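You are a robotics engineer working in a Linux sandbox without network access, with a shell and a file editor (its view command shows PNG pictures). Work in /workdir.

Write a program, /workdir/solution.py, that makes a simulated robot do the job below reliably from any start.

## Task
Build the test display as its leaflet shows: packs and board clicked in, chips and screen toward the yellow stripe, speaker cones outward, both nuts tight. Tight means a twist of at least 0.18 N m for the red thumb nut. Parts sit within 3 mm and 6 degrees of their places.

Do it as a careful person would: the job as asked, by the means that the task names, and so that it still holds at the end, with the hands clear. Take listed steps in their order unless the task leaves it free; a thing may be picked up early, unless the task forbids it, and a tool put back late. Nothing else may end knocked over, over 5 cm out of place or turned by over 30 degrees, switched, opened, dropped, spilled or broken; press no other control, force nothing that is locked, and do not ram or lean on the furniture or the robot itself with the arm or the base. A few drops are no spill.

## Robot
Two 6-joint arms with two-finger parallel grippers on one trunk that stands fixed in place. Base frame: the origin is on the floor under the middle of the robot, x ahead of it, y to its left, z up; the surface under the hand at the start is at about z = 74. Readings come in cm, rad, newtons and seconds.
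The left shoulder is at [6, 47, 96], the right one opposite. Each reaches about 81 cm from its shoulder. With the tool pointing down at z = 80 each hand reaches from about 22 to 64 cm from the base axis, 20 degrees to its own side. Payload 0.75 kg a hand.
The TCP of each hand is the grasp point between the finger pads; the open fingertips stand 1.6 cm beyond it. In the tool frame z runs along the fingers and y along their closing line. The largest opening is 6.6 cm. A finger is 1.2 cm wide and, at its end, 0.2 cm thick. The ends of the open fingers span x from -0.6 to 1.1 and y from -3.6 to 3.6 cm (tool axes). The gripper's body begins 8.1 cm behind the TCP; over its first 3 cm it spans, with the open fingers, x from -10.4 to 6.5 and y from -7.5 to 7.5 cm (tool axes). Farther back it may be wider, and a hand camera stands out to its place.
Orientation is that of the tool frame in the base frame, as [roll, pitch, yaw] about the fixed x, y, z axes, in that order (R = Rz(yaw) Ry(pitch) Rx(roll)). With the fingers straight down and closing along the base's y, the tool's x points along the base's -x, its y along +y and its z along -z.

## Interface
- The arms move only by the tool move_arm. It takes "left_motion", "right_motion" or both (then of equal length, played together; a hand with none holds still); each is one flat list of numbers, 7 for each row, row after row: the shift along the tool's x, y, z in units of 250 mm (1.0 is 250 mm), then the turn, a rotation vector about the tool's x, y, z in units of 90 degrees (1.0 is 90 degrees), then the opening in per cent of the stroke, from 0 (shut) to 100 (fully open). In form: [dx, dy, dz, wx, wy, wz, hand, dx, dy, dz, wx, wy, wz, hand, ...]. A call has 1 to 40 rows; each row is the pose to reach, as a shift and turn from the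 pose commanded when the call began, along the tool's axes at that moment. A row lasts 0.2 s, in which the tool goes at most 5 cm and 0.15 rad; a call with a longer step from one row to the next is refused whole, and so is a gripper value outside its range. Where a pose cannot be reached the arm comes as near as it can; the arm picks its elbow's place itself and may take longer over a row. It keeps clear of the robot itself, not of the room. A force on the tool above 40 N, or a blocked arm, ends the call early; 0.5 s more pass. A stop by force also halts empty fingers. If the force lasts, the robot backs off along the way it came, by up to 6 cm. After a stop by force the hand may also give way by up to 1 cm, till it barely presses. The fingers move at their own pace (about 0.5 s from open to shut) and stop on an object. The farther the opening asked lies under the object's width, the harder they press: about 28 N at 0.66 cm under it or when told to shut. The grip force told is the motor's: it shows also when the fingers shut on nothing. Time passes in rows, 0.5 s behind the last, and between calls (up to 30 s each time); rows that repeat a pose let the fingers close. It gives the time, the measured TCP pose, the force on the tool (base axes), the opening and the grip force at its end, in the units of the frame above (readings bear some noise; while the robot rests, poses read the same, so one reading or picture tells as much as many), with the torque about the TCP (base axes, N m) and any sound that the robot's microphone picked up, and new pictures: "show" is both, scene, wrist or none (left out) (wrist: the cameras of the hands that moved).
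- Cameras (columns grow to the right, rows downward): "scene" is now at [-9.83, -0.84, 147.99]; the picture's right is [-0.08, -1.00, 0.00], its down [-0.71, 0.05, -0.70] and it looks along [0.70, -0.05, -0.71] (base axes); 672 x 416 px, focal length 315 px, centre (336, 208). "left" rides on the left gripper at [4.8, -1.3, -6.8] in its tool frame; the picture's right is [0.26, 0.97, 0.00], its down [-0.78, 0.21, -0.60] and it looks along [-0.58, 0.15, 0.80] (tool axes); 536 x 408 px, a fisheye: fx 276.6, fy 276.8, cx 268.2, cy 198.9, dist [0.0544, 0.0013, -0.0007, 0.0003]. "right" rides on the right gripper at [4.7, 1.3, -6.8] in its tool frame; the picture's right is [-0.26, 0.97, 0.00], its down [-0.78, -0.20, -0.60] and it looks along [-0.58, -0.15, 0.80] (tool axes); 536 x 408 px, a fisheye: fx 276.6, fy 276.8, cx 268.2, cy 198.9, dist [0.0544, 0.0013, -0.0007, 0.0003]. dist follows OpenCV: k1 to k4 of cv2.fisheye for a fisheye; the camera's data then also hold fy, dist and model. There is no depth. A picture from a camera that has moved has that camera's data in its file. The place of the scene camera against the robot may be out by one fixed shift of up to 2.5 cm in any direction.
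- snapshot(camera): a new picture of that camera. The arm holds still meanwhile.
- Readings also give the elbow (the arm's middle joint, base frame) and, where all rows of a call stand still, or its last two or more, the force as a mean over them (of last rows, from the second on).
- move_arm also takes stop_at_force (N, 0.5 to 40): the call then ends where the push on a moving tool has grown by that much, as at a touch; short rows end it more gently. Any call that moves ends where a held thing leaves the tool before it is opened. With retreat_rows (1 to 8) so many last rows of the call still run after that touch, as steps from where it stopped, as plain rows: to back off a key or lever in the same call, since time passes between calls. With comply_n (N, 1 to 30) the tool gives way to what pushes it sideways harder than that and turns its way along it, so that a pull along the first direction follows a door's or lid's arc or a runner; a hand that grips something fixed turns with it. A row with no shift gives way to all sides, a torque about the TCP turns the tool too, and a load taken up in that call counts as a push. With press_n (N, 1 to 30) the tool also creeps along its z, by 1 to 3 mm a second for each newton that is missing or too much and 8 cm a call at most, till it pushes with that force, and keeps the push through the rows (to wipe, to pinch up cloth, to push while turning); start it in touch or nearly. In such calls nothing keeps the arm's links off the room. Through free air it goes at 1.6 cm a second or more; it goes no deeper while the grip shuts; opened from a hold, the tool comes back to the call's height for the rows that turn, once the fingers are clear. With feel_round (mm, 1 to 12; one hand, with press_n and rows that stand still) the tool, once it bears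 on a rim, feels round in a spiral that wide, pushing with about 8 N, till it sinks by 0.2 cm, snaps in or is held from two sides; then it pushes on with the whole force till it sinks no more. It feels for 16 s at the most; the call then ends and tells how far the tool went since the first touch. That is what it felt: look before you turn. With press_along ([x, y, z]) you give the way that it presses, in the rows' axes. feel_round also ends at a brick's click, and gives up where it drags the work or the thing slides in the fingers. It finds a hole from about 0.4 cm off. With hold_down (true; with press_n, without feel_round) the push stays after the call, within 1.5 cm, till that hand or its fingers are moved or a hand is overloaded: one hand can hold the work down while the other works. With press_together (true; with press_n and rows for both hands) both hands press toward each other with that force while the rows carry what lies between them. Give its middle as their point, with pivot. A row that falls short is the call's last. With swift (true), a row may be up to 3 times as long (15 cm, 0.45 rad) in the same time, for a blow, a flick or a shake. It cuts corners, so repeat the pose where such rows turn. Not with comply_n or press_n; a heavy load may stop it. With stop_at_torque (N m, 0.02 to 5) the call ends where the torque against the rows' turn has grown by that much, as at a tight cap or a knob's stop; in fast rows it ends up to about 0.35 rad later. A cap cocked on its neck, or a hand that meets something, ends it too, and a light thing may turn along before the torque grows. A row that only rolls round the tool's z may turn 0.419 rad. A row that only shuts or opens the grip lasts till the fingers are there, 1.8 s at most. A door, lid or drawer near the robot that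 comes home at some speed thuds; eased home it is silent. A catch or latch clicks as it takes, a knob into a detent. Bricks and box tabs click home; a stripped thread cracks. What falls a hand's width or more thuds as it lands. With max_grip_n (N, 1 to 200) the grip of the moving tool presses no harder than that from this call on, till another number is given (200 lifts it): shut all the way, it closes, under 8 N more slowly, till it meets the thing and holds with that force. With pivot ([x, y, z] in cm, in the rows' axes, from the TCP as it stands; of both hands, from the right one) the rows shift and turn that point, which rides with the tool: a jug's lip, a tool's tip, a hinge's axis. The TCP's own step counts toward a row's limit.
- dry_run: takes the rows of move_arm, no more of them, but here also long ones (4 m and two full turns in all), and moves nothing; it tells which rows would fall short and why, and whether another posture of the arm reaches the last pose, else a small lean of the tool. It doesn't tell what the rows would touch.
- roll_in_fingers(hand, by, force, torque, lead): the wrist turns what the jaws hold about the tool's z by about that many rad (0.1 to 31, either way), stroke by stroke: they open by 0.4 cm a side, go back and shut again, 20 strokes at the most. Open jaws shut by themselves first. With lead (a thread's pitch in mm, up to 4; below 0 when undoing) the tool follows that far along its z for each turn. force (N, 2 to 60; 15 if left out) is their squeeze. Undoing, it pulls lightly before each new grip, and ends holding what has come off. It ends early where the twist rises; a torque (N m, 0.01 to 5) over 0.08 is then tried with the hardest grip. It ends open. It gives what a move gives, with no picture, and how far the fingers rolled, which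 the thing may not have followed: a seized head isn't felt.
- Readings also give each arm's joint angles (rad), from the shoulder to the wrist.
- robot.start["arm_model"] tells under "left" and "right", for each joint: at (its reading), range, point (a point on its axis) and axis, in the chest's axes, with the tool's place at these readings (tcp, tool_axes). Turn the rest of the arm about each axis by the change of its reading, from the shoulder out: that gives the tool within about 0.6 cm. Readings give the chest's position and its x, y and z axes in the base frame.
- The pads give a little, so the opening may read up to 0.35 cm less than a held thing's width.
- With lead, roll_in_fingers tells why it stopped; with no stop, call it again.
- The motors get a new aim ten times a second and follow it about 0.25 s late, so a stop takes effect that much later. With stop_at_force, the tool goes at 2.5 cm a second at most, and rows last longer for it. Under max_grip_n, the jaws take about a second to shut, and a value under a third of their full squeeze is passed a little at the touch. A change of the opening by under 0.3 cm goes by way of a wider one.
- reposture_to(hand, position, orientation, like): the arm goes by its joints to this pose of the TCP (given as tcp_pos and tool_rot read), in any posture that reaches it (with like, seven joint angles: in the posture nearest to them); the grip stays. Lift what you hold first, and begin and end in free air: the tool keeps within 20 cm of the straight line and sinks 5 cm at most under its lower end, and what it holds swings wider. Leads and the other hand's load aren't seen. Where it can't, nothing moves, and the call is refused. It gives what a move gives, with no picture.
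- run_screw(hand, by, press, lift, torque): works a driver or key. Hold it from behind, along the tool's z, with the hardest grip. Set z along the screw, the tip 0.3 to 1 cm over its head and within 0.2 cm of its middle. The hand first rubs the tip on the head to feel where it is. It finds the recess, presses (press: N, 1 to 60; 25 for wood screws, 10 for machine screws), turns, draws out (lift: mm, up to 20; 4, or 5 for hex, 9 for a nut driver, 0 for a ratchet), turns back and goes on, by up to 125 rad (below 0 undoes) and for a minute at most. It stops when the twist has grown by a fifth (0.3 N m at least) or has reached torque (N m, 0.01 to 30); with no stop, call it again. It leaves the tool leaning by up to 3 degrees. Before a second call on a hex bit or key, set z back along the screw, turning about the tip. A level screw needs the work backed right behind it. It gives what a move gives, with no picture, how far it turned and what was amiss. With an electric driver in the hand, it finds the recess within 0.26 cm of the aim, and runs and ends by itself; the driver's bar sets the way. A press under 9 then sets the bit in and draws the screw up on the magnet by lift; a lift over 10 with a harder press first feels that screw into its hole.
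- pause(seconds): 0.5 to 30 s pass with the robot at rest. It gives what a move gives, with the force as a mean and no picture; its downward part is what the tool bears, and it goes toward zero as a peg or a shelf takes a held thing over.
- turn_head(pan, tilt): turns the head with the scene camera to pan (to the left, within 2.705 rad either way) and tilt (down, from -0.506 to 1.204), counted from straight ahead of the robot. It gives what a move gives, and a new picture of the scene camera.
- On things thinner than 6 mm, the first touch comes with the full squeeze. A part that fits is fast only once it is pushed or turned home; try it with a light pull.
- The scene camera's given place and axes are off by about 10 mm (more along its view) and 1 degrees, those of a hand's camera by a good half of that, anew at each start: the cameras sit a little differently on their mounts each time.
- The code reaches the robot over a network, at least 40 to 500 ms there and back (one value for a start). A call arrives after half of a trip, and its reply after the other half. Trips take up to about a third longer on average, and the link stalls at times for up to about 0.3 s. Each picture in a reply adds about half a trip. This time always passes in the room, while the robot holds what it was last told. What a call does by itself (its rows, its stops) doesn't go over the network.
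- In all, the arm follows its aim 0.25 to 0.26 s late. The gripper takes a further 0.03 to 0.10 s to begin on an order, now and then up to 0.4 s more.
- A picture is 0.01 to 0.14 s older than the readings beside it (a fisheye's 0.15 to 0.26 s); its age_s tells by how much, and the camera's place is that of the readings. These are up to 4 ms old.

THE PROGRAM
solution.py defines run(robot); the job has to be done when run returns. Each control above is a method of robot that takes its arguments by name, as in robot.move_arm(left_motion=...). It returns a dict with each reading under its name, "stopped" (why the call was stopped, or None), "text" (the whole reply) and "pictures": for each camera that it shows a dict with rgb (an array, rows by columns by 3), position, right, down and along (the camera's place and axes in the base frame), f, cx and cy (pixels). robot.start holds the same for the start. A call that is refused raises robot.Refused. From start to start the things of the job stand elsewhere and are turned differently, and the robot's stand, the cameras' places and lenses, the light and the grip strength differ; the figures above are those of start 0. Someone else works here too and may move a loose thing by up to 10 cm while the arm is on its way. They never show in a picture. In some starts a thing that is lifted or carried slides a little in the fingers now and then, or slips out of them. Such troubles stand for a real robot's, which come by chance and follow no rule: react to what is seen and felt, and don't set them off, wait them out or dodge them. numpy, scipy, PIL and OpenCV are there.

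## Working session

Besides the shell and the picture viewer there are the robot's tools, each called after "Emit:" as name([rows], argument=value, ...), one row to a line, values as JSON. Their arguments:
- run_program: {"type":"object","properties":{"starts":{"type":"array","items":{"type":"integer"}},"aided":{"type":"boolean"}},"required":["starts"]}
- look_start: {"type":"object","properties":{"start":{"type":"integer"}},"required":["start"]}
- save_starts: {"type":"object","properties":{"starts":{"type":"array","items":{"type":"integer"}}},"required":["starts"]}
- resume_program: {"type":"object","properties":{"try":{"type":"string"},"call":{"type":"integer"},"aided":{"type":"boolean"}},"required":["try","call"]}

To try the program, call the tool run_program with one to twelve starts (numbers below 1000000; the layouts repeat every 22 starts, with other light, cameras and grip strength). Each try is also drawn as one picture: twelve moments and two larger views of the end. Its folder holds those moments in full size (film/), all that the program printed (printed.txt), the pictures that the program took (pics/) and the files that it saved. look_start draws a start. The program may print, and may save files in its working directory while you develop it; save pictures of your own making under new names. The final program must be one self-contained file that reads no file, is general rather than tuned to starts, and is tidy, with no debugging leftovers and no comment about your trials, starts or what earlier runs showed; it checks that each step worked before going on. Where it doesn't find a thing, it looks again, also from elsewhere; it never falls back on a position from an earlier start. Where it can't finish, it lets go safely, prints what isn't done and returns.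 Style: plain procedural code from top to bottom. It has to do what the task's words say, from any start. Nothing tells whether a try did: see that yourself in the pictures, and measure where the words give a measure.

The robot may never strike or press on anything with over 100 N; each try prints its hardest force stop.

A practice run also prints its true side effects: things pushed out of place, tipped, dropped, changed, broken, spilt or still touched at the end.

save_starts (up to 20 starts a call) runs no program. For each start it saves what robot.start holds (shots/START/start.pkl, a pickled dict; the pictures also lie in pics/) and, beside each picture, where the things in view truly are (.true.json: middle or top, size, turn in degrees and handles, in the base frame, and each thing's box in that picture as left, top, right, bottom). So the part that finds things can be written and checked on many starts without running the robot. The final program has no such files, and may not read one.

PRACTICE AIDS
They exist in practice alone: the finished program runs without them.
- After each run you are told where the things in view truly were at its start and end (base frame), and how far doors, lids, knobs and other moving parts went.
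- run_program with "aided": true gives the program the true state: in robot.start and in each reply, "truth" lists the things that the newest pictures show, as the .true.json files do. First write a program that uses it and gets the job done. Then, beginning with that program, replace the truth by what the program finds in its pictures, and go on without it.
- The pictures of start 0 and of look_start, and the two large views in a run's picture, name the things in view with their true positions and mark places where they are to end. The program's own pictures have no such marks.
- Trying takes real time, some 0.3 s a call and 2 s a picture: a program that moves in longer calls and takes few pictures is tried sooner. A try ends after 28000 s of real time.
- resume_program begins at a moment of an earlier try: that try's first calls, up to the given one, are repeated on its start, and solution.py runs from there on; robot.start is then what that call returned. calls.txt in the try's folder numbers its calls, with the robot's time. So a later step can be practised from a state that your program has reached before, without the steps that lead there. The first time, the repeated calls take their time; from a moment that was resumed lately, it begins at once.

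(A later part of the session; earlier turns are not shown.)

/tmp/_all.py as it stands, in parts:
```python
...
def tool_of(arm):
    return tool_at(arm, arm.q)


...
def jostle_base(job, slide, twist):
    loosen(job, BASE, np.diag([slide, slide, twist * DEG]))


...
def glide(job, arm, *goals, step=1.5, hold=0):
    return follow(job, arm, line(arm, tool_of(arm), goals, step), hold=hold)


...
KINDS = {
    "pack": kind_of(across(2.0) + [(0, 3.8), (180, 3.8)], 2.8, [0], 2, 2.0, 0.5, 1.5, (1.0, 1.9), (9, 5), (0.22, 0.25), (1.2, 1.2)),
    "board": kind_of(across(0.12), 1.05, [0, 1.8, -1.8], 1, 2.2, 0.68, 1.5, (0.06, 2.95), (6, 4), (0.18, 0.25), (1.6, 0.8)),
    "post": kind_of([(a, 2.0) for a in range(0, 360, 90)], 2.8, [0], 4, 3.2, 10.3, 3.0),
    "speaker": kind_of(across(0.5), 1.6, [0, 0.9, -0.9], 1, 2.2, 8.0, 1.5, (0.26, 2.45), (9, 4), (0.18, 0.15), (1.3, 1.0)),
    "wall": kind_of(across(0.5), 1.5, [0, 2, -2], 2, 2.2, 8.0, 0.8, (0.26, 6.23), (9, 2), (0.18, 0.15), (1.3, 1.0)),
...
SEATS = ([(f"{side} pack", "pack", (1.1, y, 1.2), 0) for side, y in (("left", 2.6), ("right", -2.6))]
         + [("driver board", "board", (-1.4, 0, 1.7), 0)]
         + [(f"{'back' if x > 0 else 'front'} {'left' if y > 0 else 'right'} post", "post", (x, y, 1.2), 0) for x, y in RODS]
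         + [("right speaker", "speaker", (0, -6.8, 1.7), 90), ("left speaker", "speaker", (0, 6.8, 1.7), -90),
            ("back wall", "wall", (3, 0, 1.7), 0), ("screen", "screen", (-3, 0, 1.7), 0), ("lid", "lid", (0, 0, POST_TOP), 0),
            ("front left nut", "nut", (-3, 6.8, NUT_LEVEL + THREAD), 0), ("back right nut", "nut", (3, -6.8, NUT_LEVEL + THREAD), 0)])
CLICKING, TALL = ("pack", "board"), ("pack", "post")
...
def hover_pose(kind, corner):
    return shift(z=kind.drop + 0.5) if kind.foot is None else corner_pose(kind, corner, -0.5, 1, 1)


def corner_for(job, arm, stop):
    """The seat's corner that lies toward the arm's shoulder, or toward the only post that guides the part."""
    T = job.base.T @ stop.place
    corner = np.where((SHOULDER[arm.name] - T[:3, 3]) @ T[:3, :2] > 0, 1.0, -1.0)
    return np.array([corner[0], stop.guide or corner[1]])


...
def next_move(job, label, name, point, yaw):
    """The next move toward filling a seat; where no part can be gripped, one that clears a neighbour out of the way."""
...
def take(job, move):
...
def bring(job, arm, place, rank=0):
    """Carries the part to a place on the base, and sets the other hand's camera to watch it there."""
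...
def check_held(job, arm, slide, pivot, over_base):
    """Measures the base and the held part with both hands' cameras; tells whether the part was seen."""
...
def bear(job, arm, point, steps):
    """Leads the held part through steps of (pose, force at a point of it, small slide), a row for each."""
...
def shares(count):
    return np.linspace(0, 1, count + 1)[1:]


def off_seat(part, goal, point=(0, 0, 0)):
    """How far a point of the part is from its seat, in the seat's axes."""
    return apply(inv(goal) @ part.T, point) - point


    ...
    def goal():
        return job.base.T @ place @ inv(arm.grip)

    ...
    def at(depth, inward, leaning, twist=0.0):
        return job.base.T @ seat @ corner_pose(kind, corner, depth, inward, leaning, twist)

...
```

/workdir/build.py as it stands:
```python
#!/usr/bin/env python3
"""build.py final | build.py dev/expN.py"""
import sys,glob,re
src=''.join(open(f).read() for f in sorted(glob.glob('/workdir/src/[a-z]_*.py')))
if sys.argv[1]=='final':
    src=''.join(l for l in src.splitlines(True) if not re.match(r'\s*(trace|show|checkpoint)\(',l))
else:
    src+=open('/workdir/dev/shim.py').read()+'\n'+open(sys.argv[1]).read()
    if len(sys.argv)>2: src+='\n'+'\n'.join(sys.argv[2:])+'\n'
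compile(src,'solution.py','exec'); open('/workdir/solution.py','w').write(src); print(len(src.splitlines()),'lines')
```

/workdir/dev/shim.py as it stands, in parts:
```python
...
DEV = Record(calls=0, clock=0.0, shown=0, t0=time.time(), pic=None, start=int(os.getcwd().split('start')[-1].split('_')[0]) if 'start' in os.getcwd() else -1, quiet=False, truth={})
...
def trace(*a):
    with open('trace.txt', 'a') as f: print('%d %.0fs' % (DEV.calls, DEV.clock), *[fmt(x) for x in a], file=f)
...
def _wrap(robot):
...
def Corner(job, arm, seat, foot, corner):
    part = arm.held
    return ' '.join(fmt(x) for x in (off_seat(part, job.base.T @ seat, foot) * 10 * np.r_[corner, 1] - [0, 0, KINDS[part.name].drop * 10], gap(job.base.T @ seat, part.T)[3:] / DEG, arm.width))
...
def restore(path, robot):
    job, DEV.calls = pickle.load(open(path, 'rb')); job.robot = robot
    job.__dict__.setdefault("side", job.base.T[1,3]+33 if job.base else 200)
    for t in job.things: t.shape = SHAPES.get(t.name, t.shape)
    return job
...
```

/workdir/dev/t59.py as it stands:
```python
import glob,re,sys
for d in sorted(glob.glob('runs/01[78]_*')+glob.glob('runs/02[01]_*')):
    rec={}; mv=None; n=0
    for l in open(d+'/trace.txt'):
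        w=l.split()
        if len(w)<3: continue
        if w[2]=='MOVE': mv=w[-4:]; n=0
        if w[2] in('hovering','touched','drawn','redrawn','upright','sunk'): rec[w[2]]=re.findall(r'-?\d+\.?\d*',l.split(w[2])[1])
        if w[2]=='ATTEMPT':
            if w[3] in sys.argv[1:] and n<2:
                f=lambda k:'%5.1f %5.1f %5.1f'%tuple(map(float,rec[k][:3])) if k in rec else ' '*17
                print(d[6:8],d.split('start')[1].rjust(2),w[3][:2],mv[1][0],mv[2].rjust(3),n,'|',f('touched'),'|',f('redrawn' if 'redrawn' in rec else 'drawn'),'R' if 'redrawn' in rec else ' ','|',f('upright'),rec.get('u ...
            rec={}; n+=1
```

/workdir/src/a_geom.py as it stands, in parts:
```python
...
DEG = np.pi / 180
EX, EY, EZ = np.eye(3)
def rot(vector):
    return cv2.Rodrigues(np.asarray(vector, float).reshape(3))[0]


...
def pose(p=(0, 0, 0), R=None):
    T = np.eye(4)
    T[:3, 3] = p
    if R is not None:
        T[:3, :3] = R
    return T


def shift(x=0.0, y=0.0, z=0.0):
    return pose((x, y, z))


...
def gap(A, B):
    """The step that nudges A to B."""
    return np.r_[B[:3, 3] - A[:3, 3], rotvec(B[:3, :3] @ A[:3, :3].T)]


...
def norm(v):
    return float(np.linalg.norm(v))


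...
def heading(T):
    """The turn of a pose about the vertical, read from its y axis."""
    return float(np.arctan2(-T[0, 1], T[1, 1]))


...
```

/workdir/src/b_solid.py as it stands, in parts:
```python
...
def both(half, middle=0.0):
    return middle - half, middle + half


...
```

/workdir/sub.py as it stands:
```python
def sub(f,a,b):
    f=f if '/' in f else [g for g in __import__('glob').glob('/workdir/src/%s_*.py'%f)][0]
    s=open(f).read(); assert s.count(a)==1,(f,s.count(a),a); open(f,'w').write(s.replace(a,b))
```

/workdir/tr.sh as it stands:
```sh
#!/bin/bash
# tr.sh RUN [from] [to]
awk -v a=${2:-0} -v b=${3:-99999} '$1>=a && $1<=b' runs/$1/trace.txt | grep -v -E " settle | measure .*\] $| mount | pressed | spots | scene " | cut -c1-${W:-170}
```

View /workdir/v/m.png

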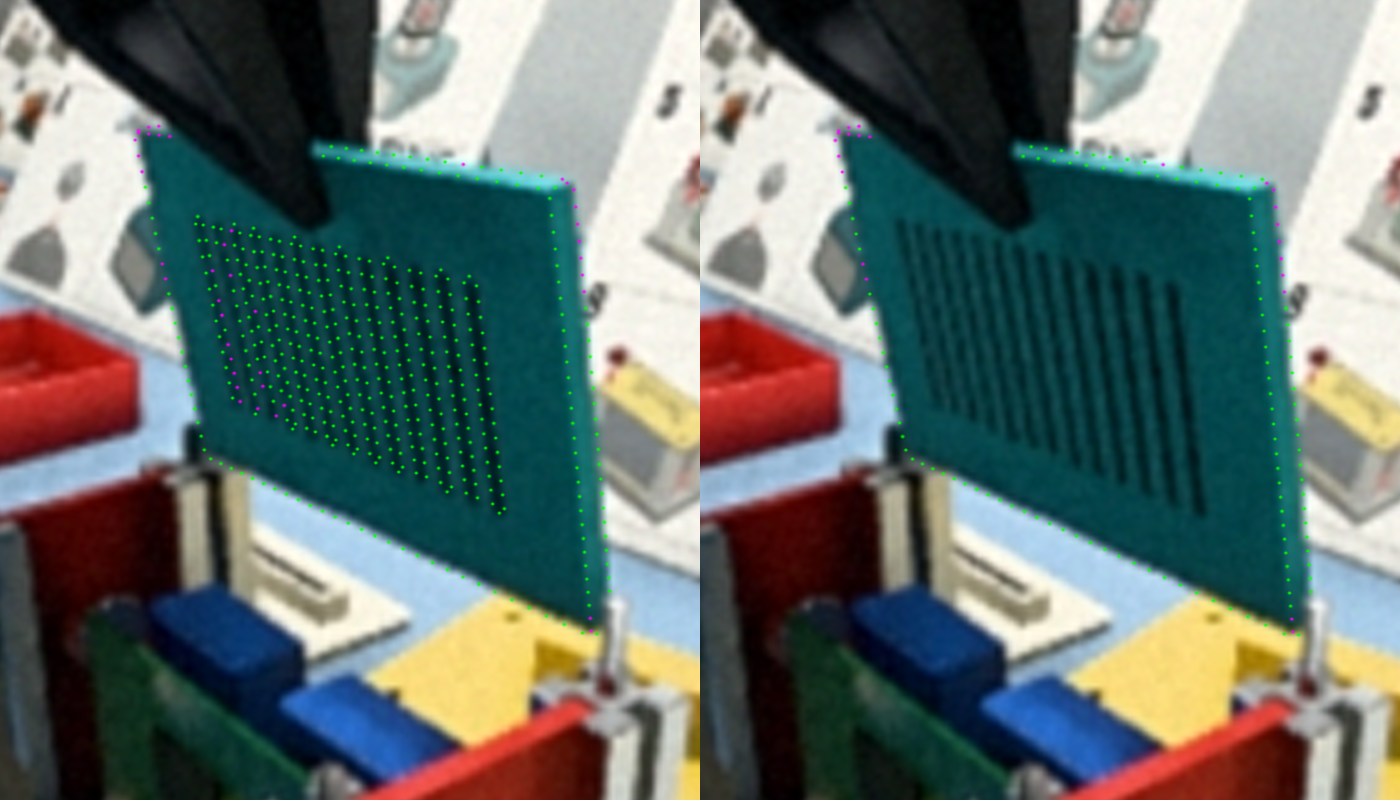

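```bash
cd /workdir; for k in pack board speaker; do python3 dev/t59.py $k > /tmp/x; echo $k $(grep -c "T$" /tmp/x) $(grep -c "F$" /tmp/x); grep "F$" /tmp/x; done; ./tr.sh 021_start82 476 560 | grep -v "hover [0-9]" | cut -c1-110 | head -70; ./tr.sh 021_start63 400 470 | cut -c1-130 | head -40
```

```text
pack 82 17
17 29 pa r -14 0 |  -1.6  -2.3  -1.3 |   0.2   0.1  -3.5   |  -0.5  -0.7  -0.1  0.11 |  -0.7  -1.9  -0.3 F
17 30 pa r   0 0 |  -2.5  -2.7  -2.1 |  -0.6  -0.8  -3.9   |  -0.3   0.3  -0.5 -0.12 |  -0.5  -1.1  -0.7 F
17 30 pa r   0 1 |  -2.6  -3.4  -0.8 |  -0.4   1.0  -4.2   |  -0.4   1.1  -0.9 -0.14 |  -0.8  -0.8  -1.0 F
17 31 pa r   0 0 |  -2.9  -2.2  -2.4 |  -0.7  -0.8  -3.4   |  -0.5  -0.6  -0.6 -0.06 |  -1.3  -2.0  -0.9 F
17 42 pa r   7 0 |  -0.5  -1.8  -2.8 |  -0.7  -0.6  -4.2   |  -0.8  -0.7  -1.5  0.17 |  -0.8  -2.0  -1.1 F
18 41 pa r   0 0 |                   |                     |                    |                   F
18 44 pa l   0 0 |  -0.8  -3.2  -2.4 |  -0.3  -0.8  -2.5   |  -0.4  -0.8   0.3 -0.16 |  -1.1  -1.5   0.2 F
18 47 pa r   0 0 |  -3.7  -3.9  -0.1 |  -0.9  -1.0  -1.1   |  -1.0  -1.2   1.5  0.32 |  -2.0  -2.2   1.5 F
20 52 pa r   0 0 |  -3.6  -3.9  -1.2 |  -0.6   0.4  -4.1   |  -0.6  -0.2  -0.8  0.05 |  -0.6  -2.0  -0.7 F
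20 54 pa r  21 0 |  -1.8  -3.1  -2.1 |  -1.1  -0.3  -3.8   |  -0.9   0.3  -0.4 -0.31 |  -1.5  -1.3  -0.9 F
20 56 pa r   0 0 |  -1.9  -3.6  -0.8 |  -0.4  -0.7  -3.2   |   0.2  -0.4   0.2 -0.22 |  -0.6  -1.3   0.1 F
20 56 pa r   0 1 |  -2.2  -3.8  -0.4 |  -0.2  -0.3  -3.3   |  -0.3  -0.4   0.1 -0.04 |  -0.2  -2.3  -0.1 F
20 59 pa r -14 0 |  -3.1  -3.3   0.2 |   0.1  -0.9  -3.7   |   0.4  -0.6  -0.2 -0.17 |  -0.2  -0.8  -0.2 F
21 61 pa r   0 0 |  -3.5  -3.1  -2.3 |  -0.3  -0.8  -2.9   |  -1.1  -1.0   0.1  0.23 |  -1.1  -1.7   0.0 F
21 63 pa r   0 0 |  -2.7  -4.1   0.4 |  -0.0  -0.3  -4.2   |  -0.1  -1.3  -0.6 -0.19 |  -0.5  -3.4  -0.7 F
21 69 pa r   0 0 |  -3.1  -3.5  -1.4 |  -0.1  -0.8  -2.4   |  -0.9  -0.6   0.9  0.52 |  -0.9  -1.2   0.8 F
21 92 pa l  14 0 |  -1.5  -0.1  -2.2 |  -0.1   0.9  -3.5   |  -0.3   0.5  -3.9  0.07 |  -0.2   0.6  -3.9 F
board 41 8
18 58 bo l   0 0 |  -4.0  -2.7  -0.4 |  -1.9   2.8  -6.1 R |  -3.2   3.3  -6.8  0.38 |  -4.2   2.3  -7.2 F
18 60 bo l -35 0 |  -2.7  -5.3   0.3 |   0.5  -1.7  -3.9 R |  -1.4  -1.5  -0.5  0.36 |  -1.8  -1.4  -0.4 F
20 46 bo l   7 0 |  -4.2  -4.1   0.8 |  -1.3   0.8  -2.5 R |  -2.7   1.3  -3.3  0.20 |  -5.1   1.8  -7.0 F
20 51 bo l   7 0 |  -4.3  -3.3   0.0 |  -2.0   1.8  -5.3 R |  -3.9   2.0  -5.9  0.17 |  -4.5   1.2  -6.7 F
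20 54 bo l  21 0 |  -2.4  -2.7  -0.0 |   0.9  -0.7  -3.4   |   1.0  -0.0  -4.2  0.04 |  -0.1   0.3  -6.3 F
20 54 bo l  21 1 |  -2.5  -4.0   0.1 |   1.0  -1.3  -3.6   |   1.3   0.2  -4.9  0.16 |   0.3   0.1  -6.0 F
20 70 bo l   7 0 |  -3.9  -3.5  -0.1 |  -1.6   4.5  -4.8 R |  -3.6   4.6  -6.2  0.14 |  -4.0   2.6  -7.0 F
21 76 bo l  21 0 |  -2.7  -1.9   0.3 |   0.8   0.4  -4.2   |   0.6   0.6  -4.5 -0.11 |  -0.5   0.2  -5.9 F
speaker 96 9
17 34 sp l  21 0 |                   |                     |                    |                   F
18 24 sp l   0 0 |  -0.7  -2.7  -2.8 |   2.5   0.2  -3.9   |   0.4   0.7  -0.9 -0.00 |  -3.0  -0.2  -1.9 F
18 44 sp l   7 0 |                   |                     |                    |                   F
18 47 sp r  14 0 |  -1.5  -2.6  -0.6 |   0.6  -1.1  -2.4   |  -0.2  -1.6   0.5  0.31 |  -4.1  -2.5  -0.2 F
18 47 sp r  14 1 |  -1.6  -1.7  -1.5 |  -0.0  -0.3  -2.7   |  -0.5  -0.9   0.0  0.33 |  -4.0  -1.8  -0.7 F
18 58 sp l   7 0 |  -1.4  -2.0  -2.4 |   0.7  -0.1  -3.2   |  -0.8   0.0  -0.1 -0.55 |  -3.5   1.2  -1.7 F
20 52 sp l   0 0 |  -1.1  -2.3  -3.4 |   1.5  -0.3  -3.9   |  -0.4  -0.1  -0.4  0.22 |  -2.8  -1.2  -1.3 F
21 69 sp r  14 0 |  -1.0  -1.3  -1.9 |  -0.1  -0.9  -3.1   |  -1.1  -1.5  -0.1  0.59 |  -2.9  -2.0  -0.6 F
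21 69 sp r  14 1 |  -1.2  -1.9  -1.1 |  -0.2  -1.1  -3.0   |  -0.3  -1.0  -0.0  0.52 |  -3.8  -1.6  -0.5 F
476 1102s hovering [-1.76 -0.74 3.38] [1.83 -8.71 0.17] 0.45
477 1104s touched [-2.54 -0.56 -0.53] [1.93 -9.20 0.06] 0.45
478 1107s drawn [1.37 -0.04 -4.43] [1.50 -8.46 0.15] 0.45
479 1110s upright [2.23 0.41 -4.50] [-0.20 0.04 0.18] 0.45
480 1114s sunk [-1.78 0.79 -7.71] [0.42 -0.06 -0.27] 0.47
480 1114s ATTEMPT screen 0 False
491 1127s hovering [-2.88 0.11 3.44] [1.85 -8.77 -0.38] 0.45
492 1129s touched [-3.30 -3.89 0.77] [2.29 -9.26 -0.54] 0.45
493 1132s drawn [1.53 0.53 -5.89] [1.84 -8.34 -1.13] 0.47
494 1135s upright [2.23 1.77 -5.49] [-0.30 0.29 -0.42] 0.47
495 1138s sunk [-0.78 2.34 -7.60] [-0.14 -0.04 -0.41] 0.45
495 1138s ATTEMPT screen 0 False
507 1153s hovering [-2.70 -1.44 5.81] [2.01 -9.17 -0.20] 0.45
508 1155s touched [-2.36 -2.31 0.95] [2.19 -9.16 -0.30] 0.45
509 1158s drawn [0.69 2.15 -4.82] [1.46 -8.28 -0.81] 0.47
510 1161s upright [1.14 2.55 -4.16] [-0.20 0.28 -0.77] 0.45
511 1164s sunk [-1.92 1.29 -7.76] [0.07 -0.22 -0.22] 0.45
511 1164s ATTEMPT screen 0.12 False
523 1179s hovering [-3.38 -0.85 4.94] [1.95 -9.46 -0.16] 0.45
524 1181s touched [-2.83 -1.11 0.25] [2.34 -9.28 -0.55] 0.45
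525 1184s drawn [-1.69 -1.47 -0.79] [2.33 -9.18 -0.94] 0.45
526 1187s redrawn [1.27 -0.80 -1.21] [2.20 -8.56 -1.21] 0.47
527 1190s upright [0.98 1.12 -3.81] [0.24 0.22 -1.10] 0.45
528 1194s sunk [-2.42 4.34 -10.3] [0.16 0.00 -0.83] 0.47
529 1196s slid [6.51 -9.59 57.1] [0.28 -0.04 -1.08] 0.53
530 1200s slid [7.86 -7.22 53.6] [0.64 -0.77 -0.98] 0.55
531 1203s slid [7.04 -5.61 50.5] [0.71 -0.83 -0.79] 0.55
531 1203s ATTEMPT screen -0.24 False
539 1213s hovering [-1.24 -1.88 4.78] [2.45 -8.98 0.16] 0.45
540 1215s touched [-2.86 -2.27 0.59] [2.11 -9.50 -0.30] 0.45
541 1218s drawn [-0.49 3.19 -4.15] [1.38 -9.00 -1.33] 0.45
542 1221s upright [1.56 2.64 -6.40] [-0.07 -0.07 -1.12] 0.45
543 1225s sunk [-1.49 0.21 -10.5] [0.31 -0.34 -0.42] 0.45
544 1227s slid [6.00 -4.54 48.2] [0.19 -0.44 -0.38] 0.45
545 1230s slid [9.28 -1.49 36.5] [0.86 -1.39 -0.20] 0.47
546 1233s slid [9.96 0.95 34.3] [1.16 -1.84 -0.06] 0.47
547 1237s slid [9.02 3.44 33.0] [1.28 -1.95 0.14] 0.47
547 1237s ATTEMPT screen 0.36 False
552 1243s measure screen left 0.18 245 [0.72 0.19 -3.01 -1.74 -0.14 -0.21] UNSEEN
554 1243s measure screen left 0.26 316 [-1.71 35.9 9.42 22.5 -0.41 3.82] UNSEEN
558 1251s measure screen left 0.24 136 [2.15 -2.26 -12.9 -5.32 0.25 -0.97] UNSEEN
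558 1251s TROUBLE the screen is not seen in the hand
400 837s RELEASED True [-0.77 0.77 0.87 0.17 0.33 -0.10] base [41.5 -0.36] -0.76
401 842s CHECKPOINT back wall real 1031 cpu 55 rss ['191068']
401 842s plan screen 5.00 [('left', 7, 0.5, 0.0, 0)]
401 842s MOVE screen screen left 7 True
408 858s gripped 0.47 [0.15 0.59 -0.05 -0.21 0.04 0.10]
409 860s lifted 0.47
414 869s hover 0 [0.51 -0.22 -4.16] grip [0.65 -0.38 7.17 0.28 0.30 -0.06]
415 871s hovering [-1.58 -1.62 1.92] [-1.89 -8.61 -0.05] 0.47
416 873s touched [-0.79 -2.14 -1.82] [-2.03 -9.17 -0.47] 0.47
417 876s drawn [1.51 -3.03 -3.74] [-2.05 -9.00 -0.88] 0.47
418 879s redrawn [3.83 -2.05 -2.87] [-1.75 -8.73 -0.38] 0.47
419 882s upright [3.44 -2.21 -2.77] [-0.32 -0.06 -0.17] 0.47
420 885s sunk [1.89 -5.65 -6.02] [-0.96 -0.20 -0.42] 0.47
420 885s ATTEMPT screen 0 False
425 889s hover 0 [-0.14 10.2 15.8] grip [14.2 -0.16 -3.85 0.13 11.1 0.03]
428 892s hover 1 [0.78 7.84 8.69] grip [8.06 -0.16 -2.17 0.12 4.55 0.04]
433 896s hover 2 [2.40 7.35 3.24] grip [5.15 -0.05 -2.28 0.07 3.62 0.08]
437 900s hover 3 [-1.09 0.81 4.70] grip [1.94 -0.10 -2.03 0.12 2.92 0.05]
439 903s hovering [-1.16 -1.80 4.95] [-2.02 -9.13 -0.03] 0.47
440 905s touched [-2.61 -1.59 -0.55] [-2.32 -9.21 -0.20] 0.47
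441 908s drawn [1.32 -0.46 -2.34] [-2.09 -8.17 0.68] 0.47
442 911s upright [-0.61 -1.13 -0.72] [-0.75 0.33 0.76] 0.47
443 914s sunk [-4.59 -0.18 -7.15] [-0.73 -0.30 0.32] 0.47
443 914s ATTEMPT screen 0 False
447 917s hover 0 [-1.06 -13.0 -6.05] grip [-9.24 -0.20 4.70 0.09 -6.82 -0.13]
450 919s hover 1 [-0.48 -1.60 -0.39] grip [-0.03 -0.25 0.05 0.14 0.02 -0.10]
452 923s hovering [-1.78 -2.22 4.57] [-2.84 -8.76 0.32] 0.47
453 925s touched [-0.69 -0.36 -0.42] [-1.89 -8.78 -0.10] 0.47
454 928s drawn [1.71 0.98 -4.99] [-1.56 -8.36 -0.42] 0.47
455 930s upright [2.35 1.16 -5.52] [0.03 0.02 -0.09] 0.47
456 934s sunk [1.04 1.07 -10.7] [0.16 0.15 -0.43] 0.47
457 936s slid [0.21 -0.42 44.3] [-0.06 -0.08 0.09] 0.47
458 938s slid [0.74 -0.26 18.7] [-0.02 -0.13 0.05] 0.47
459 941s slid [0.56 1.43 1.20] [0.13 -0.02 -0.19] 0.47
459 941s ATTEMPT screen 0.12 True
463 944s RELEASED True [-0.23 -0.69 0.27 -0.20 0.32 -0.07] base [41.5 -0.34] -0.76
464 948s CHECKPOINT screen real 1211 cpu 58 rss ['191068']
464 948s plan lid 10.73 [('right', -35, 1.3, 2.1, 0)]
464 948s MOVE lid lid right -35 True
```

```bash
cd /workdir; cat > /tmp/e.py <<'EOF'
from sub import sub
sub('h','(0.26, 6.23), (9, 2), (0.18, 0.15)','(0.26, 6.23), (9, 4), (0.18, 0.18)')
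sub('h','(0.26, 6.25), (9, 2), (0.18, 0.15)','(0.26, 6.25), (9, 4), (0.18, 0.18)')
sub('h','CLICKING, TALL = ("pack", "board"), ("pack", "post")','CLICKING, TALL, LONG = ("pack", "board"), ("pack", "post"), ("wall", "screen")')
sub('k','''        slide, pivot = 0.1, 1.0
        if norm(off_seat(arm.held, job.base.T @ place, point)) < 0.7 and norm(gap(before, arm.grip)[3:]) < 3 * DEG:
            break
''','''        steady = norm(gap(before, arm.grip)[3:]) < 3 * DEG
        slide, pivot = (0.1, 1.0) if steady else (0.3, 4.0)
        if steady and norm(off_seat(arm.held, job.base.T @ place, point)) < 0.7:
            break
''')
sub('k','''    more = axes @ np.r_[kind.pull * corner * (off_seat(part, job.base.T @ seat, foot)[:2] * corner < -0.13), 0]
''','''    short = (off_seat(part, job.base.T @ seat, foot)[:2] * corner < -0.13) | [False, part.name in LONG]
    more, leaning, twist = axes @ np.r_[kind.pull * corner * short, 0], np.ones(2), 0.0
''')
sub('k','''    bear(job, arm, foot, [(at(0.5, 1 - s, 1 - s), pull * (1 - 0.3 * s) + more * 0.6 * (1 - s) - EZ * s, slide * (1 - s)) for s in shares(10)])
    trace("upright", Corner(job, arm, seat, foot, corner))
''','''    if part.name in LONG:  # its far end is dipped in and drawn to the slot's side in the same way
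        leaning, twist = np.array([1, 0.35]), 0.6 * corner.prod()
        bear(job, arm, foot, [(at(0.5, 1, 1 + (leaning - 1) * s, -1.5 * twist * min(2 * s, 1)), pull + more * 0.6, slide) for s in shares(8)])
        trace("far", Corner(job, arm, seat, foot, corner))
        bear(job, arm, foot, [(at(0.5, 1, leaning, twist * (2.5 * s - 1.5)), pull + more * 0.6, slide) for s in shares(8)])
        trace("fardrawn", Corner(job, arm, seat, foot, corner))
    bear(job, arm, foot, [(at(0.5, 1 - s, leaning * (1 - s), twist * (1 - 0.6 * s)),
                           pull * (1 - 0.3 * s) + more * 0.6 * (1 - s) - EZ * s, slide * (1 - s)) for s in shares(10)])
    trace("upright", Corner(job, arm, seat, foot, corner))
    if part.name in LONG and not both_ends_in(job, arm, seat):
        return False
''')
sub('k','''def enter_by_corner(job''','''def both_ends_in(job, arm, seat):
    """A long panel that rests on a post turns between the fingers unfelt, so the cameras have to tell."""
    kind = KINDS[arm.held.name]
    check_held(job, arm, 0.15, 2.5, False)
    heights = [off_seat(arm.held, job.base.T @ seat, EY * end)[2] for end in both(kind.foot[1])]
    trace("ends", (np.array(heights) - kind.drop) * 10, off_seat(arm.held, job.base.T @ seat)[:2] * 10, gap(job.base.T @ seat, arm.held.T)[3:] / DEG)
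    return max(heights) < kind.drop - 0.2


def enter_by_corner(job''')
sub('k','''        if low == 0 and off_seat(part, goal)[2] < 0.27:
            return True
''','''        if low == 0 and off_seat(part, goal)[2] < 0.27:
            return True
        if norm(off_seat(part, goal)[:2]) > 0.55:
            return False
''')
EOF
PYTHONPATH=/workdir python3 /tmp/e.py; grep -h " slid " runs/01[78]*/trace.txt runs/02*/trace.txt | tr -d '[]' | awk '{d=sqrt($4*$4+$5*$5); if(d>3) print FILENAME,$0}' | head -30; grep -n "^def both" -A3 src/b_solid.py; grep -n "EX, EY" src/a_geom.py
cat > dev/exp8.py <<'EOF'
STATES={74:'/workdir/runs/021_start74/state_0314.pkl',82:'/workdir/runs/021_start82/state_0426.pkl',63:'/workdir/runs/021_start63/state_0401.pkl'}
TRIALS=[(0,0,0),(0,0,0),(0,-.15,0),(0,.15,0),(0,0,.5),(0,0,-.5),(.12,0,0),(-.12,0,0),(0,-.25,0)]
def run(robot):
    robot=_wrap(robot)
    try:
        job=restore(STATES[DEV.start],robot)
        label,name,point,yaw=[s for s in SEATS if s[0] not in job.seated][0]
        move=job.move=next_move(job,label,name,point,yaw); arm,kind,seat=move.arm,KINDS[name],move.goal.place
        take(job,move); corner=corner_for(job,arm,move.goal); bring(job,arm,seat@hover_pose(kind,corner))
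        for dx,dy,da in TRIALS:
            s=seat@pose((dx*corner[0],dy*corner[1],0),rot(EZ*da*DEG*corner.prod()))
            done=enter_by_corner(job,arm,s,corner)
            if done: done=both_ends_in(job,arm,seat)
            jostle_base(job,.08,.5); trace('TRIAL',dx,dy,da,done,'base',job.base.T[:2,3],heading(job.base.T)/DEG); print(dx,dy,da,done)
            glide(job,arm,shift(z=kind.drop+1.2-off_seat(move.part,job.base.T@seat)[2])@tool_of(arm),step=.5)
    except Exception:
        import traceback; trace(traceback.format_exc()); print(traceback.format_exc()[-600:])
EOF
python3 build.py dev/exp8.py; ls runs/021_start74/state_0314.pkl runs/021_start82/state_0426.pkl runs/021_start63/state_0401.pkl
```

```text
- 242 466s slid 3.09 -1.14 74.1 0.72 0.11 -0.14 1.90
- 260 582s slid 5.02 -0.64 74.0 0.70 -0.13 0.03 1.92
- 261 585s slid 3.89 -0.20 50.5 0.42 -0.01 -0.06 1.92
- 262 587s slid 3.15 0.32 25.3 0.36 0.09 -0.09 1.92
- 254 538s slid 4.99 -0.95 7.74 0.92 -0.46 -0.58 1.93
- 266 562s slid 3.24 0.20 5.47 0.54 -0.29 -0.26 1.93
- 267 566s slid 5.32 -0.91 5.45 0.54 -0.29 -0.37 1.93
- 214 475s slid 2.68 -1.70 73.5 0.38 -0.54 -0.00 1.90
- 253 576s slid 2.86 -2.15 72.0 0.65 -0.91 0.07 1.93
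- 401 887s slid 0.19 -3.97 4.43 -0.67 -0.22 -0.01 0.42
- 233 499s slid 4.28 -0.39 78.8 0.97 -0.58 -0.01 1.93
- 389 839s slid -3.19 0.06 9.27 0.47 -0.16 -0.92 1.34
- 262 594s slid 3.64 -0.66 5.37 0.25 -0.24 -0.19 1.91
- 304 672s slid 3.78 -1.62 79.2 1.04 -0.21 -0.38 1.91
- 277 606s slid 3.51 -1.22 74.3 0.50 -0.58 -0.26 1.93
- 463 1026s slid 7.02 5.98 68.0 -0.92 -0.84 0.11 0.52
- 464 1030s slid 7.63 4.91 68.1 -1.12 -0.90 0.75 0.50
- 465 1033s slid 8.46 6.29 65.1 -0.94 -0.85 0.72 0.50
- 483 1065s slid -11.7 9.60 69.0 -2.30 -1.71 -0.76 0.50
- 484 1068s slid -10.4 9.97 68.4 -2.30 -1.89 -0.90 0.50
- 485 1072s slid -9.78 9.65 68.1 -2.42 -2.01 -0.77 0.49
- 505 1108s slid 6.68 -1.50 60.8 -1.26 -1.00 -1.23 0.52
- 506 1112s slid 8.12 4.64 42.3 -0.28 -0.67 -1.44 0.54
- 507 1115s slid 9.01 6.32 20.8 0.15 -0.59 -1.93 0.52
- 508 1118s slid 14.0 3.57 19.5 -0.92 -1.43 -1.98 0.63
- 449 1032s slid 9.65 -4.60 65.7 1.45 -0.35 -2.21 0.57
- 450 1035s slid 11.9 -5.25 62.6 1.48 -0.38 -3.11 0.65
- 529 1196s slid 6.51 -9.59 57.1 0.28 -0.04 -1.08 0.53
- 530 1200s slid 7.86 -7.22 53.6 0.64 -0.77 -0.98 0.55
- 531 1203s slid 7.04 -5.61 50.5 0.71 -0.83 -0.79 0.55
23:def both(half, middle=0.0):
24-    return middle - half, middle + half
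25-
26-
15:EX, EY, EZ = np.eye(3)
2241 lines
runs/021_start63/state_0401.pkl
runs/021_start74/state_0314.pkl
runs/021_start82/state_0426.pkl
```

Emit:
resume_program(try="021_start74", call=314)

```text
start 74: the program ran to its end; ended at 1030 s after 151 calls; force stops 0; side effects: mo back is still touched; picture: runs/022_start74/film.png
truly, at the start (base frame, cm): screen panel middle [30.6, 19.0, 78.6], turned -90.0 degrees; back wall middle [51.6, 18.9, 78.6], turned -90.0 degrees; display lid middle [53.2, 0.1, 76.7], turned -77.0 degrees; slotted post middle [53.2, -15.1, 78.8], turned -91.0 degrees; slotted post middle [53.0, -22.1, 78.8], turned -91.0 degrees; slotted post middle [58.7, -15.3, 78.8], turned -91.0 degrees; slotted post middle [58.5, -22.3, 78.8], turned -91.0 degrees; speaker plate middle [45.0, 23.0, 78.6], turned -90.0 degrees; speaker plate middle [45.0, 14.8, 78.6], turned -90.0 degrees; driver board middle [37.4, 19.0, 77.9], turned -90.0 degrees; battery pack middle [48.8, -13.5, 77.9], turned 69.0 degrees; red thumb nut middle [46.8, -19.0, 75.6], turned -60.0 degrees; battery pack middle [42.4, -16.1, 77.9], turned -89.0 degrees; red thumb nut middle [38.5, -21.8, 75.3], turned 89.0 degrees; post board middle [48.1, -18.5, 75.2], turned -91.0 degrees; display base middle [40.5, 0.5, 79.8], turned -90.0 degrees
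truly, at the end (base frame, cm): screen panel middle [30.5, 19.1, 78.6], turned -90.0 degrees; back wall middle [42.6, -0.8, 89.0], turned -92.0 degrees; display lid middle [53.2, 0.1, 76.7], turned -77.0 degrees; slotted post middle [43.5, -6.3, 79.5], turned 1.0 degrees; slotted post middle [43.5, 7.3, 79.5], turned -91.0 degrees; slotted post middle [37.5, 7.3, 79.5], turned 0.0 degrees; slotted post middle [37.5, -6.3, 79.5], turned 0.0 degrees; speaker plate middle [40.5, 7.0, 79.8], turned 180.0 degrees; speaker plate middle [40.4, -6.0, 79.8], turned 0.0 degrees; driver board middle [39.0, 0.5, 79.1], turned -90.0 degrees; battery pack middle [41.6, -2.1, 78.6], turned 91.0 degrees; red thumb nut middle [46.5, -19.0, 75.6], turned -61.0 degrees; battery pack middle [41.6, 3.1, 78.6], turned -90.0 degrees; red thumb nut middle [38.2, -21.8, 75.3], turned 88.0 degrees; display base middle [40.5, 0.5, 79.8], turned -90.0 degrees; lid rest middle [53.2, 0.1, 74.7], turned -77.0 degrees
0 0 0 True
0 0 0 True
0 -0.15 0 True
0 0.15 0 True
0 0 0.5 True
0 0 -0.5 True
0.12 0 0 True
-0.12 0 0 True
0 -0.25 0 False
```

Emit:
resume_program(try="021_start82", call=426)

```text
start 82: the program ran to its end; ended at 1279 s after 159 calls; force stops 0; side effects: mo panel is still touched; picture: runs/023_start82/film.png
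truly, at the start (base frame, cm): screen panel middle [38.5, 11.1, 78.6], turned -86.0 degrees; back wall middle [59.4, 12.6, 78.6], turned -86.0 degrees; display lid middle [59.1, -9.3, 76.7], turned -105.0 degrees; slotted post middle [49.9, -26.6, 78.8], turned -94.0 degrees; slotted post middle [49.4, -33.6, 78.8], turned -94.0 degrees; slotted post middle [55.4, -27.0, 78.8], turned -94.0 degrees; slotted post middle [54.9, -33.9, 78.8], turned -94.0 degrees; speaker plate middle [52.5, 16.2, 78.6], turned -86.0 degrees; speaker plate middle [53.1, 8.0, 78.6], turned -86.0 degrees; driver board middle [45.2, 11.6, 77.9], turned -86.0 degrees; battery pack middle [41.4, -27.1, 78.5], turned 146.0 degrees; red thumb nut middle [35.9, -27.2, 75.3], turned -159.0 degrees; battery pack middle [44.7, -32.9, 77.9], turned 85.0 degrees; red thumb nut middle [39.3, -33.0, 75.3], turned -138.0 degrees; display base middle [45.5, -9.5, 79.8], turned -90.0 degrees; panel rack middle [48.9, 11.9, 74.8], turned -86.0 degrees
truly, at the end (base frame, cm): screen panel middle [42.4, -9.3, 88.9], turned -90.0 degrees; back wall middle [48.4, -9.4, 79.8], turned -90.0 degrees; display lid middle [59.1, -9.3, 76.7], turned -105.0 degrees; slotted post middle [42.4, -2.6, 79.5], turned -1.0 degrees; slotted post middle [42.4, -16.2, 79.5], turned -89.0 degrees; slotted post middle [48.4, -2.6, 79.5], turned -90.0 degrees; slotted post middle [48.4, -16.2, 79.5], turned 1.0 degrees; speaker plate middle [45.4, -3.0, 79.8], turned -180.0 degrees; speaker plate middle [45.4, -15.9, 79.8], turned 0.0 degrees; driver board middle [43.9, -9.4, 79.1], turned -90.0 degrees; battery pack middle [46.5, -6.8, 78.6], turned -91.0 degrees; red thumb nut middle [35.7, -27.3, 75.3], turned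 -158.0 degrees; battery pack middle [46.5, -12.0, 78.6], turned 90.0 degrees; red thumb nut middle [39.1, -33.1, 75.3], turned -137.0 degrees; display base middle [45.4, -9.4, 79.8], turned -90.0 degrees; panel rack middle [48.9, 11.8, 74.8], turned -86.0 degrees
0 0 0 True
0 0 0 True
0 -0.15 0 True
0 0.15 0 True
0 0 0.5 True
0 0 -0.5 True
0.12 0 0 True
-0.12 0 0 True
0 -0.25 0 True
```

```bash
cd /workdir; for r in 022_start74 023_start82; do grep -E "hover [0-9]|redrawn|fardrawn|upright|ends|sunk|TRIAL" runs/$r/trace.txt | cut -d' ' -f3- | cut -c1-90 | awk '/^hover/{printf "H(%s %s %s|%s) ",$7,$9,$11,$2; next} /^redrawn/{printf "R%s %s %s ",$2,$3,$4; next} /^fardrawn/{printf "F%s %s %s %s ",$2,$3,$4,$7; next} /^upright/{printf "U%s ",$4; next} /^ends/{printf "E%s %s %s %s ",$2,$3,$4,$5; next} /^sunk/{printf "S%s ",$4; next} {print}'; done
```

```text
H([-0.47 0.75 0.34|0) R[1.06 1.79 -4.54] F[0.45 1.44 -5.22] 0.15] U-5.99] E[-5.80 -6.97] [-1.07 1.01] S-12.7] E[-13.4 -13.0] [-0.65 1.59] TRIAL 0 0 0 True base [41.0 0.52] -0.57
H([0.13 0.34 0.30|0) R[1.03 1.44 -6.64] F[1.46 2.15 -5.27] 0.13] U-6.21] E[-5.48 -7.05] [-1.18 1.46] S-14.2] E[-14.6 -14.4] [0.38 0.80] TRIAL 0 0 0 True base [40.9 0.53] -0.62
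H([-0.01 0.16 0.07|0) R[1.41 2.57 -6.39] F[1.06 2.64 -6.74] 0.40] U-7.34] E[-7.43 -7.79] [-1.03 1.21] S-16.6] E[-17.1 -16.4] [-0.20 0.75] TRIAL 0 -0.15 0 True base [40.9 0.53] -0.62
H([-0.17 0.11 -0.01|0) R[1.46 0.96 -4.66] F[1.43 1.39 -4.20] 0.22] U-5.96] E[-4.57 -7.99] [-1.10 -0.47] S-11.5] E[-11.9 -12.0] [-0.35 1.58] TRIAL 0 0.15 0 True base [40.9 0.51] -0.65
H([0.04 0.45 0.28|0) R[1.82 1.69 -5.68] F[1.27 2.39 -4.42] 0.64] U-6.16] E[-5.72 -7.72] [-0.54 1.02] S-14.3] E[-14.1 -14.4] [-0.24 0.19] TRIAL 0 0 0.50 True base [40.9 0.50] -0.64
H([-0.17 0.46 -0.02|0) R[1.11 2.01 -4.54] F[1.28 2.42 -4.64] 0.21] U-6.27] E[-5.70 -6.96] [-0.98 1.70] S-14.7] E[-16.0 -15.5] [-0.70 1.80] TRIAL 0 0 -0.50 True base [40.9 0.51] -0.60
H([0.43 -0.18 0.44|0) R[0.87 1.83 -3.81] F[1.05 2.37 -4.18] 0.28] U-5.90] E[-5.45 -7.31] [0.23 1.08] S-13.8] E[-13.8 -13.9] [-0.39 0.56] TRIAL 0.12 0 0 True base [40.9 0.51] -0.58
H([-0.45 0.15 -0.02|0) R[2.34 1.42 -7.21] F[1.96 1.96 -6.67] 0.51] U-5.99] E[-5.46 -7.01] [-1.36 0.75] S-13.6] E[-13.2 -13.7] [0.39 -0.23] TRIAL -0.12 0 0 True base [40.9 0.51] -0.57
H([-0.10 0.35 0.12|0) R[2.25 -0.36 -6.28] F[2.23 -0.77 -2.40] -0.22] U-1.27] E[-0.06 -1.62] [-2.92 -4.08] TRIAL 0 -0.25 0 False base [40.9 0.51] -0.61
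H([0.27 0.98 -0.24|0) R[0.85 2.20 -7.33] F[0.58 2.29 -8.10] 0.15] U-8.51] E[-8.66 -10.2] [-1.04 -1.91] S-14.8] E[-15.3 -15.9] [-0.67 -0.81] TRIAL 0 0 0 True base [47.3 -9.62] -0.34
H([-0.02 -0.01 0.09|0) R[0.83 1.59 -5.29] F[0.52 2.06 -7.37] -0.04] U-7.20] E[-7.21 -7.00] [-1.23 -2.14] S-14.3] E[-14.9 -13.9] [-0.32 -0.56] TRIAL 0 0 0 True base [47.3 -9.63] -0.32
H([0.11 0.00 0.01|0) R[0.35 2.54 -5.90] F[0.41 2.94 -6.73] -0.08] U-6.49] E[-7.34 -7.83] [-0.79 -2.31] S-13.4] E[-13.3 -13.1] [0.22 1.57] TRIAL 0 -0.15 0 True base [47.3 -9.63] -0.34
H([0.69 -0.16 0.04|0) R[1.25 -0.26 -3.86] F[1.25 -0.12 -5.83] -0.06] U-5.89] E[-5.59 -7.37] [-1.11 -0.82] S-10.7] E[-11.4 -10.3] [1.25 0.30] TRIAL 0 0.15 0 True base [47.3 -9.62] -0.40
H([0.23 -0.01 -0.07|0) R[1.25 1.31 -5.42] F[0.75 1.45 -6.26] 0.12] U-6.31] E[-6.44 -7.41] [-1.07 -2.46] S-11.8] E[-12.4 -12.0] [0.30 0.31] TRIAL 0 0 0.50 True base [47.3 -9.62] -0.39
H([0.01 0.03 0.32|0) R[0.27 1.80 -5.91] F[0.11 1.61 -5.64] 0.41] U-5.79] E[-6.05 -4.75] [-0.86 -1.28] S-11.9] E[-12.3 -11.7] [0.18 -0.20] TRIAL 0 0 -0.50 True base [47.3 -9.62] -0.36
H([0.10 -0.08 -0.01|0) R[-0.16 1.38 -4.82] F[-0.21 1.76 -6.12] 0.10] U-6.25] E[-6.34 -5.75] [0.28 -1.44] S-12.7] E[-13.5 -13.1] [-0.69 -0.34] TRIAL 0.12 0 0 True base [47.3 -9.63] -0.37
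H([0.04 -0.03 0.05|0) R[2.22 0.33 -6.22] F[2.33 1.18 -7.05] -0.22] U-7.70] E[-8.07 -8.22] [-1.97 -0.81] S-13.3] E[-13.4 -13.1] [0.53 1.96] TRIAL -0.12 0 0 True base [47.3 -9.64] -0.40
H([0.35 0.12 -0.08|0) R[0.54 2.71 -5.83] F[0.82 3.20 -6.81] 0.06] U-6.60] E[-6.59 -8.06] [-0.90 -3.19] S-12.7] E[-13.1 -12.9] [1.02 2.07] TRIAL 0 -0.25 0 True base [47.3 -9.64] -0.41
```

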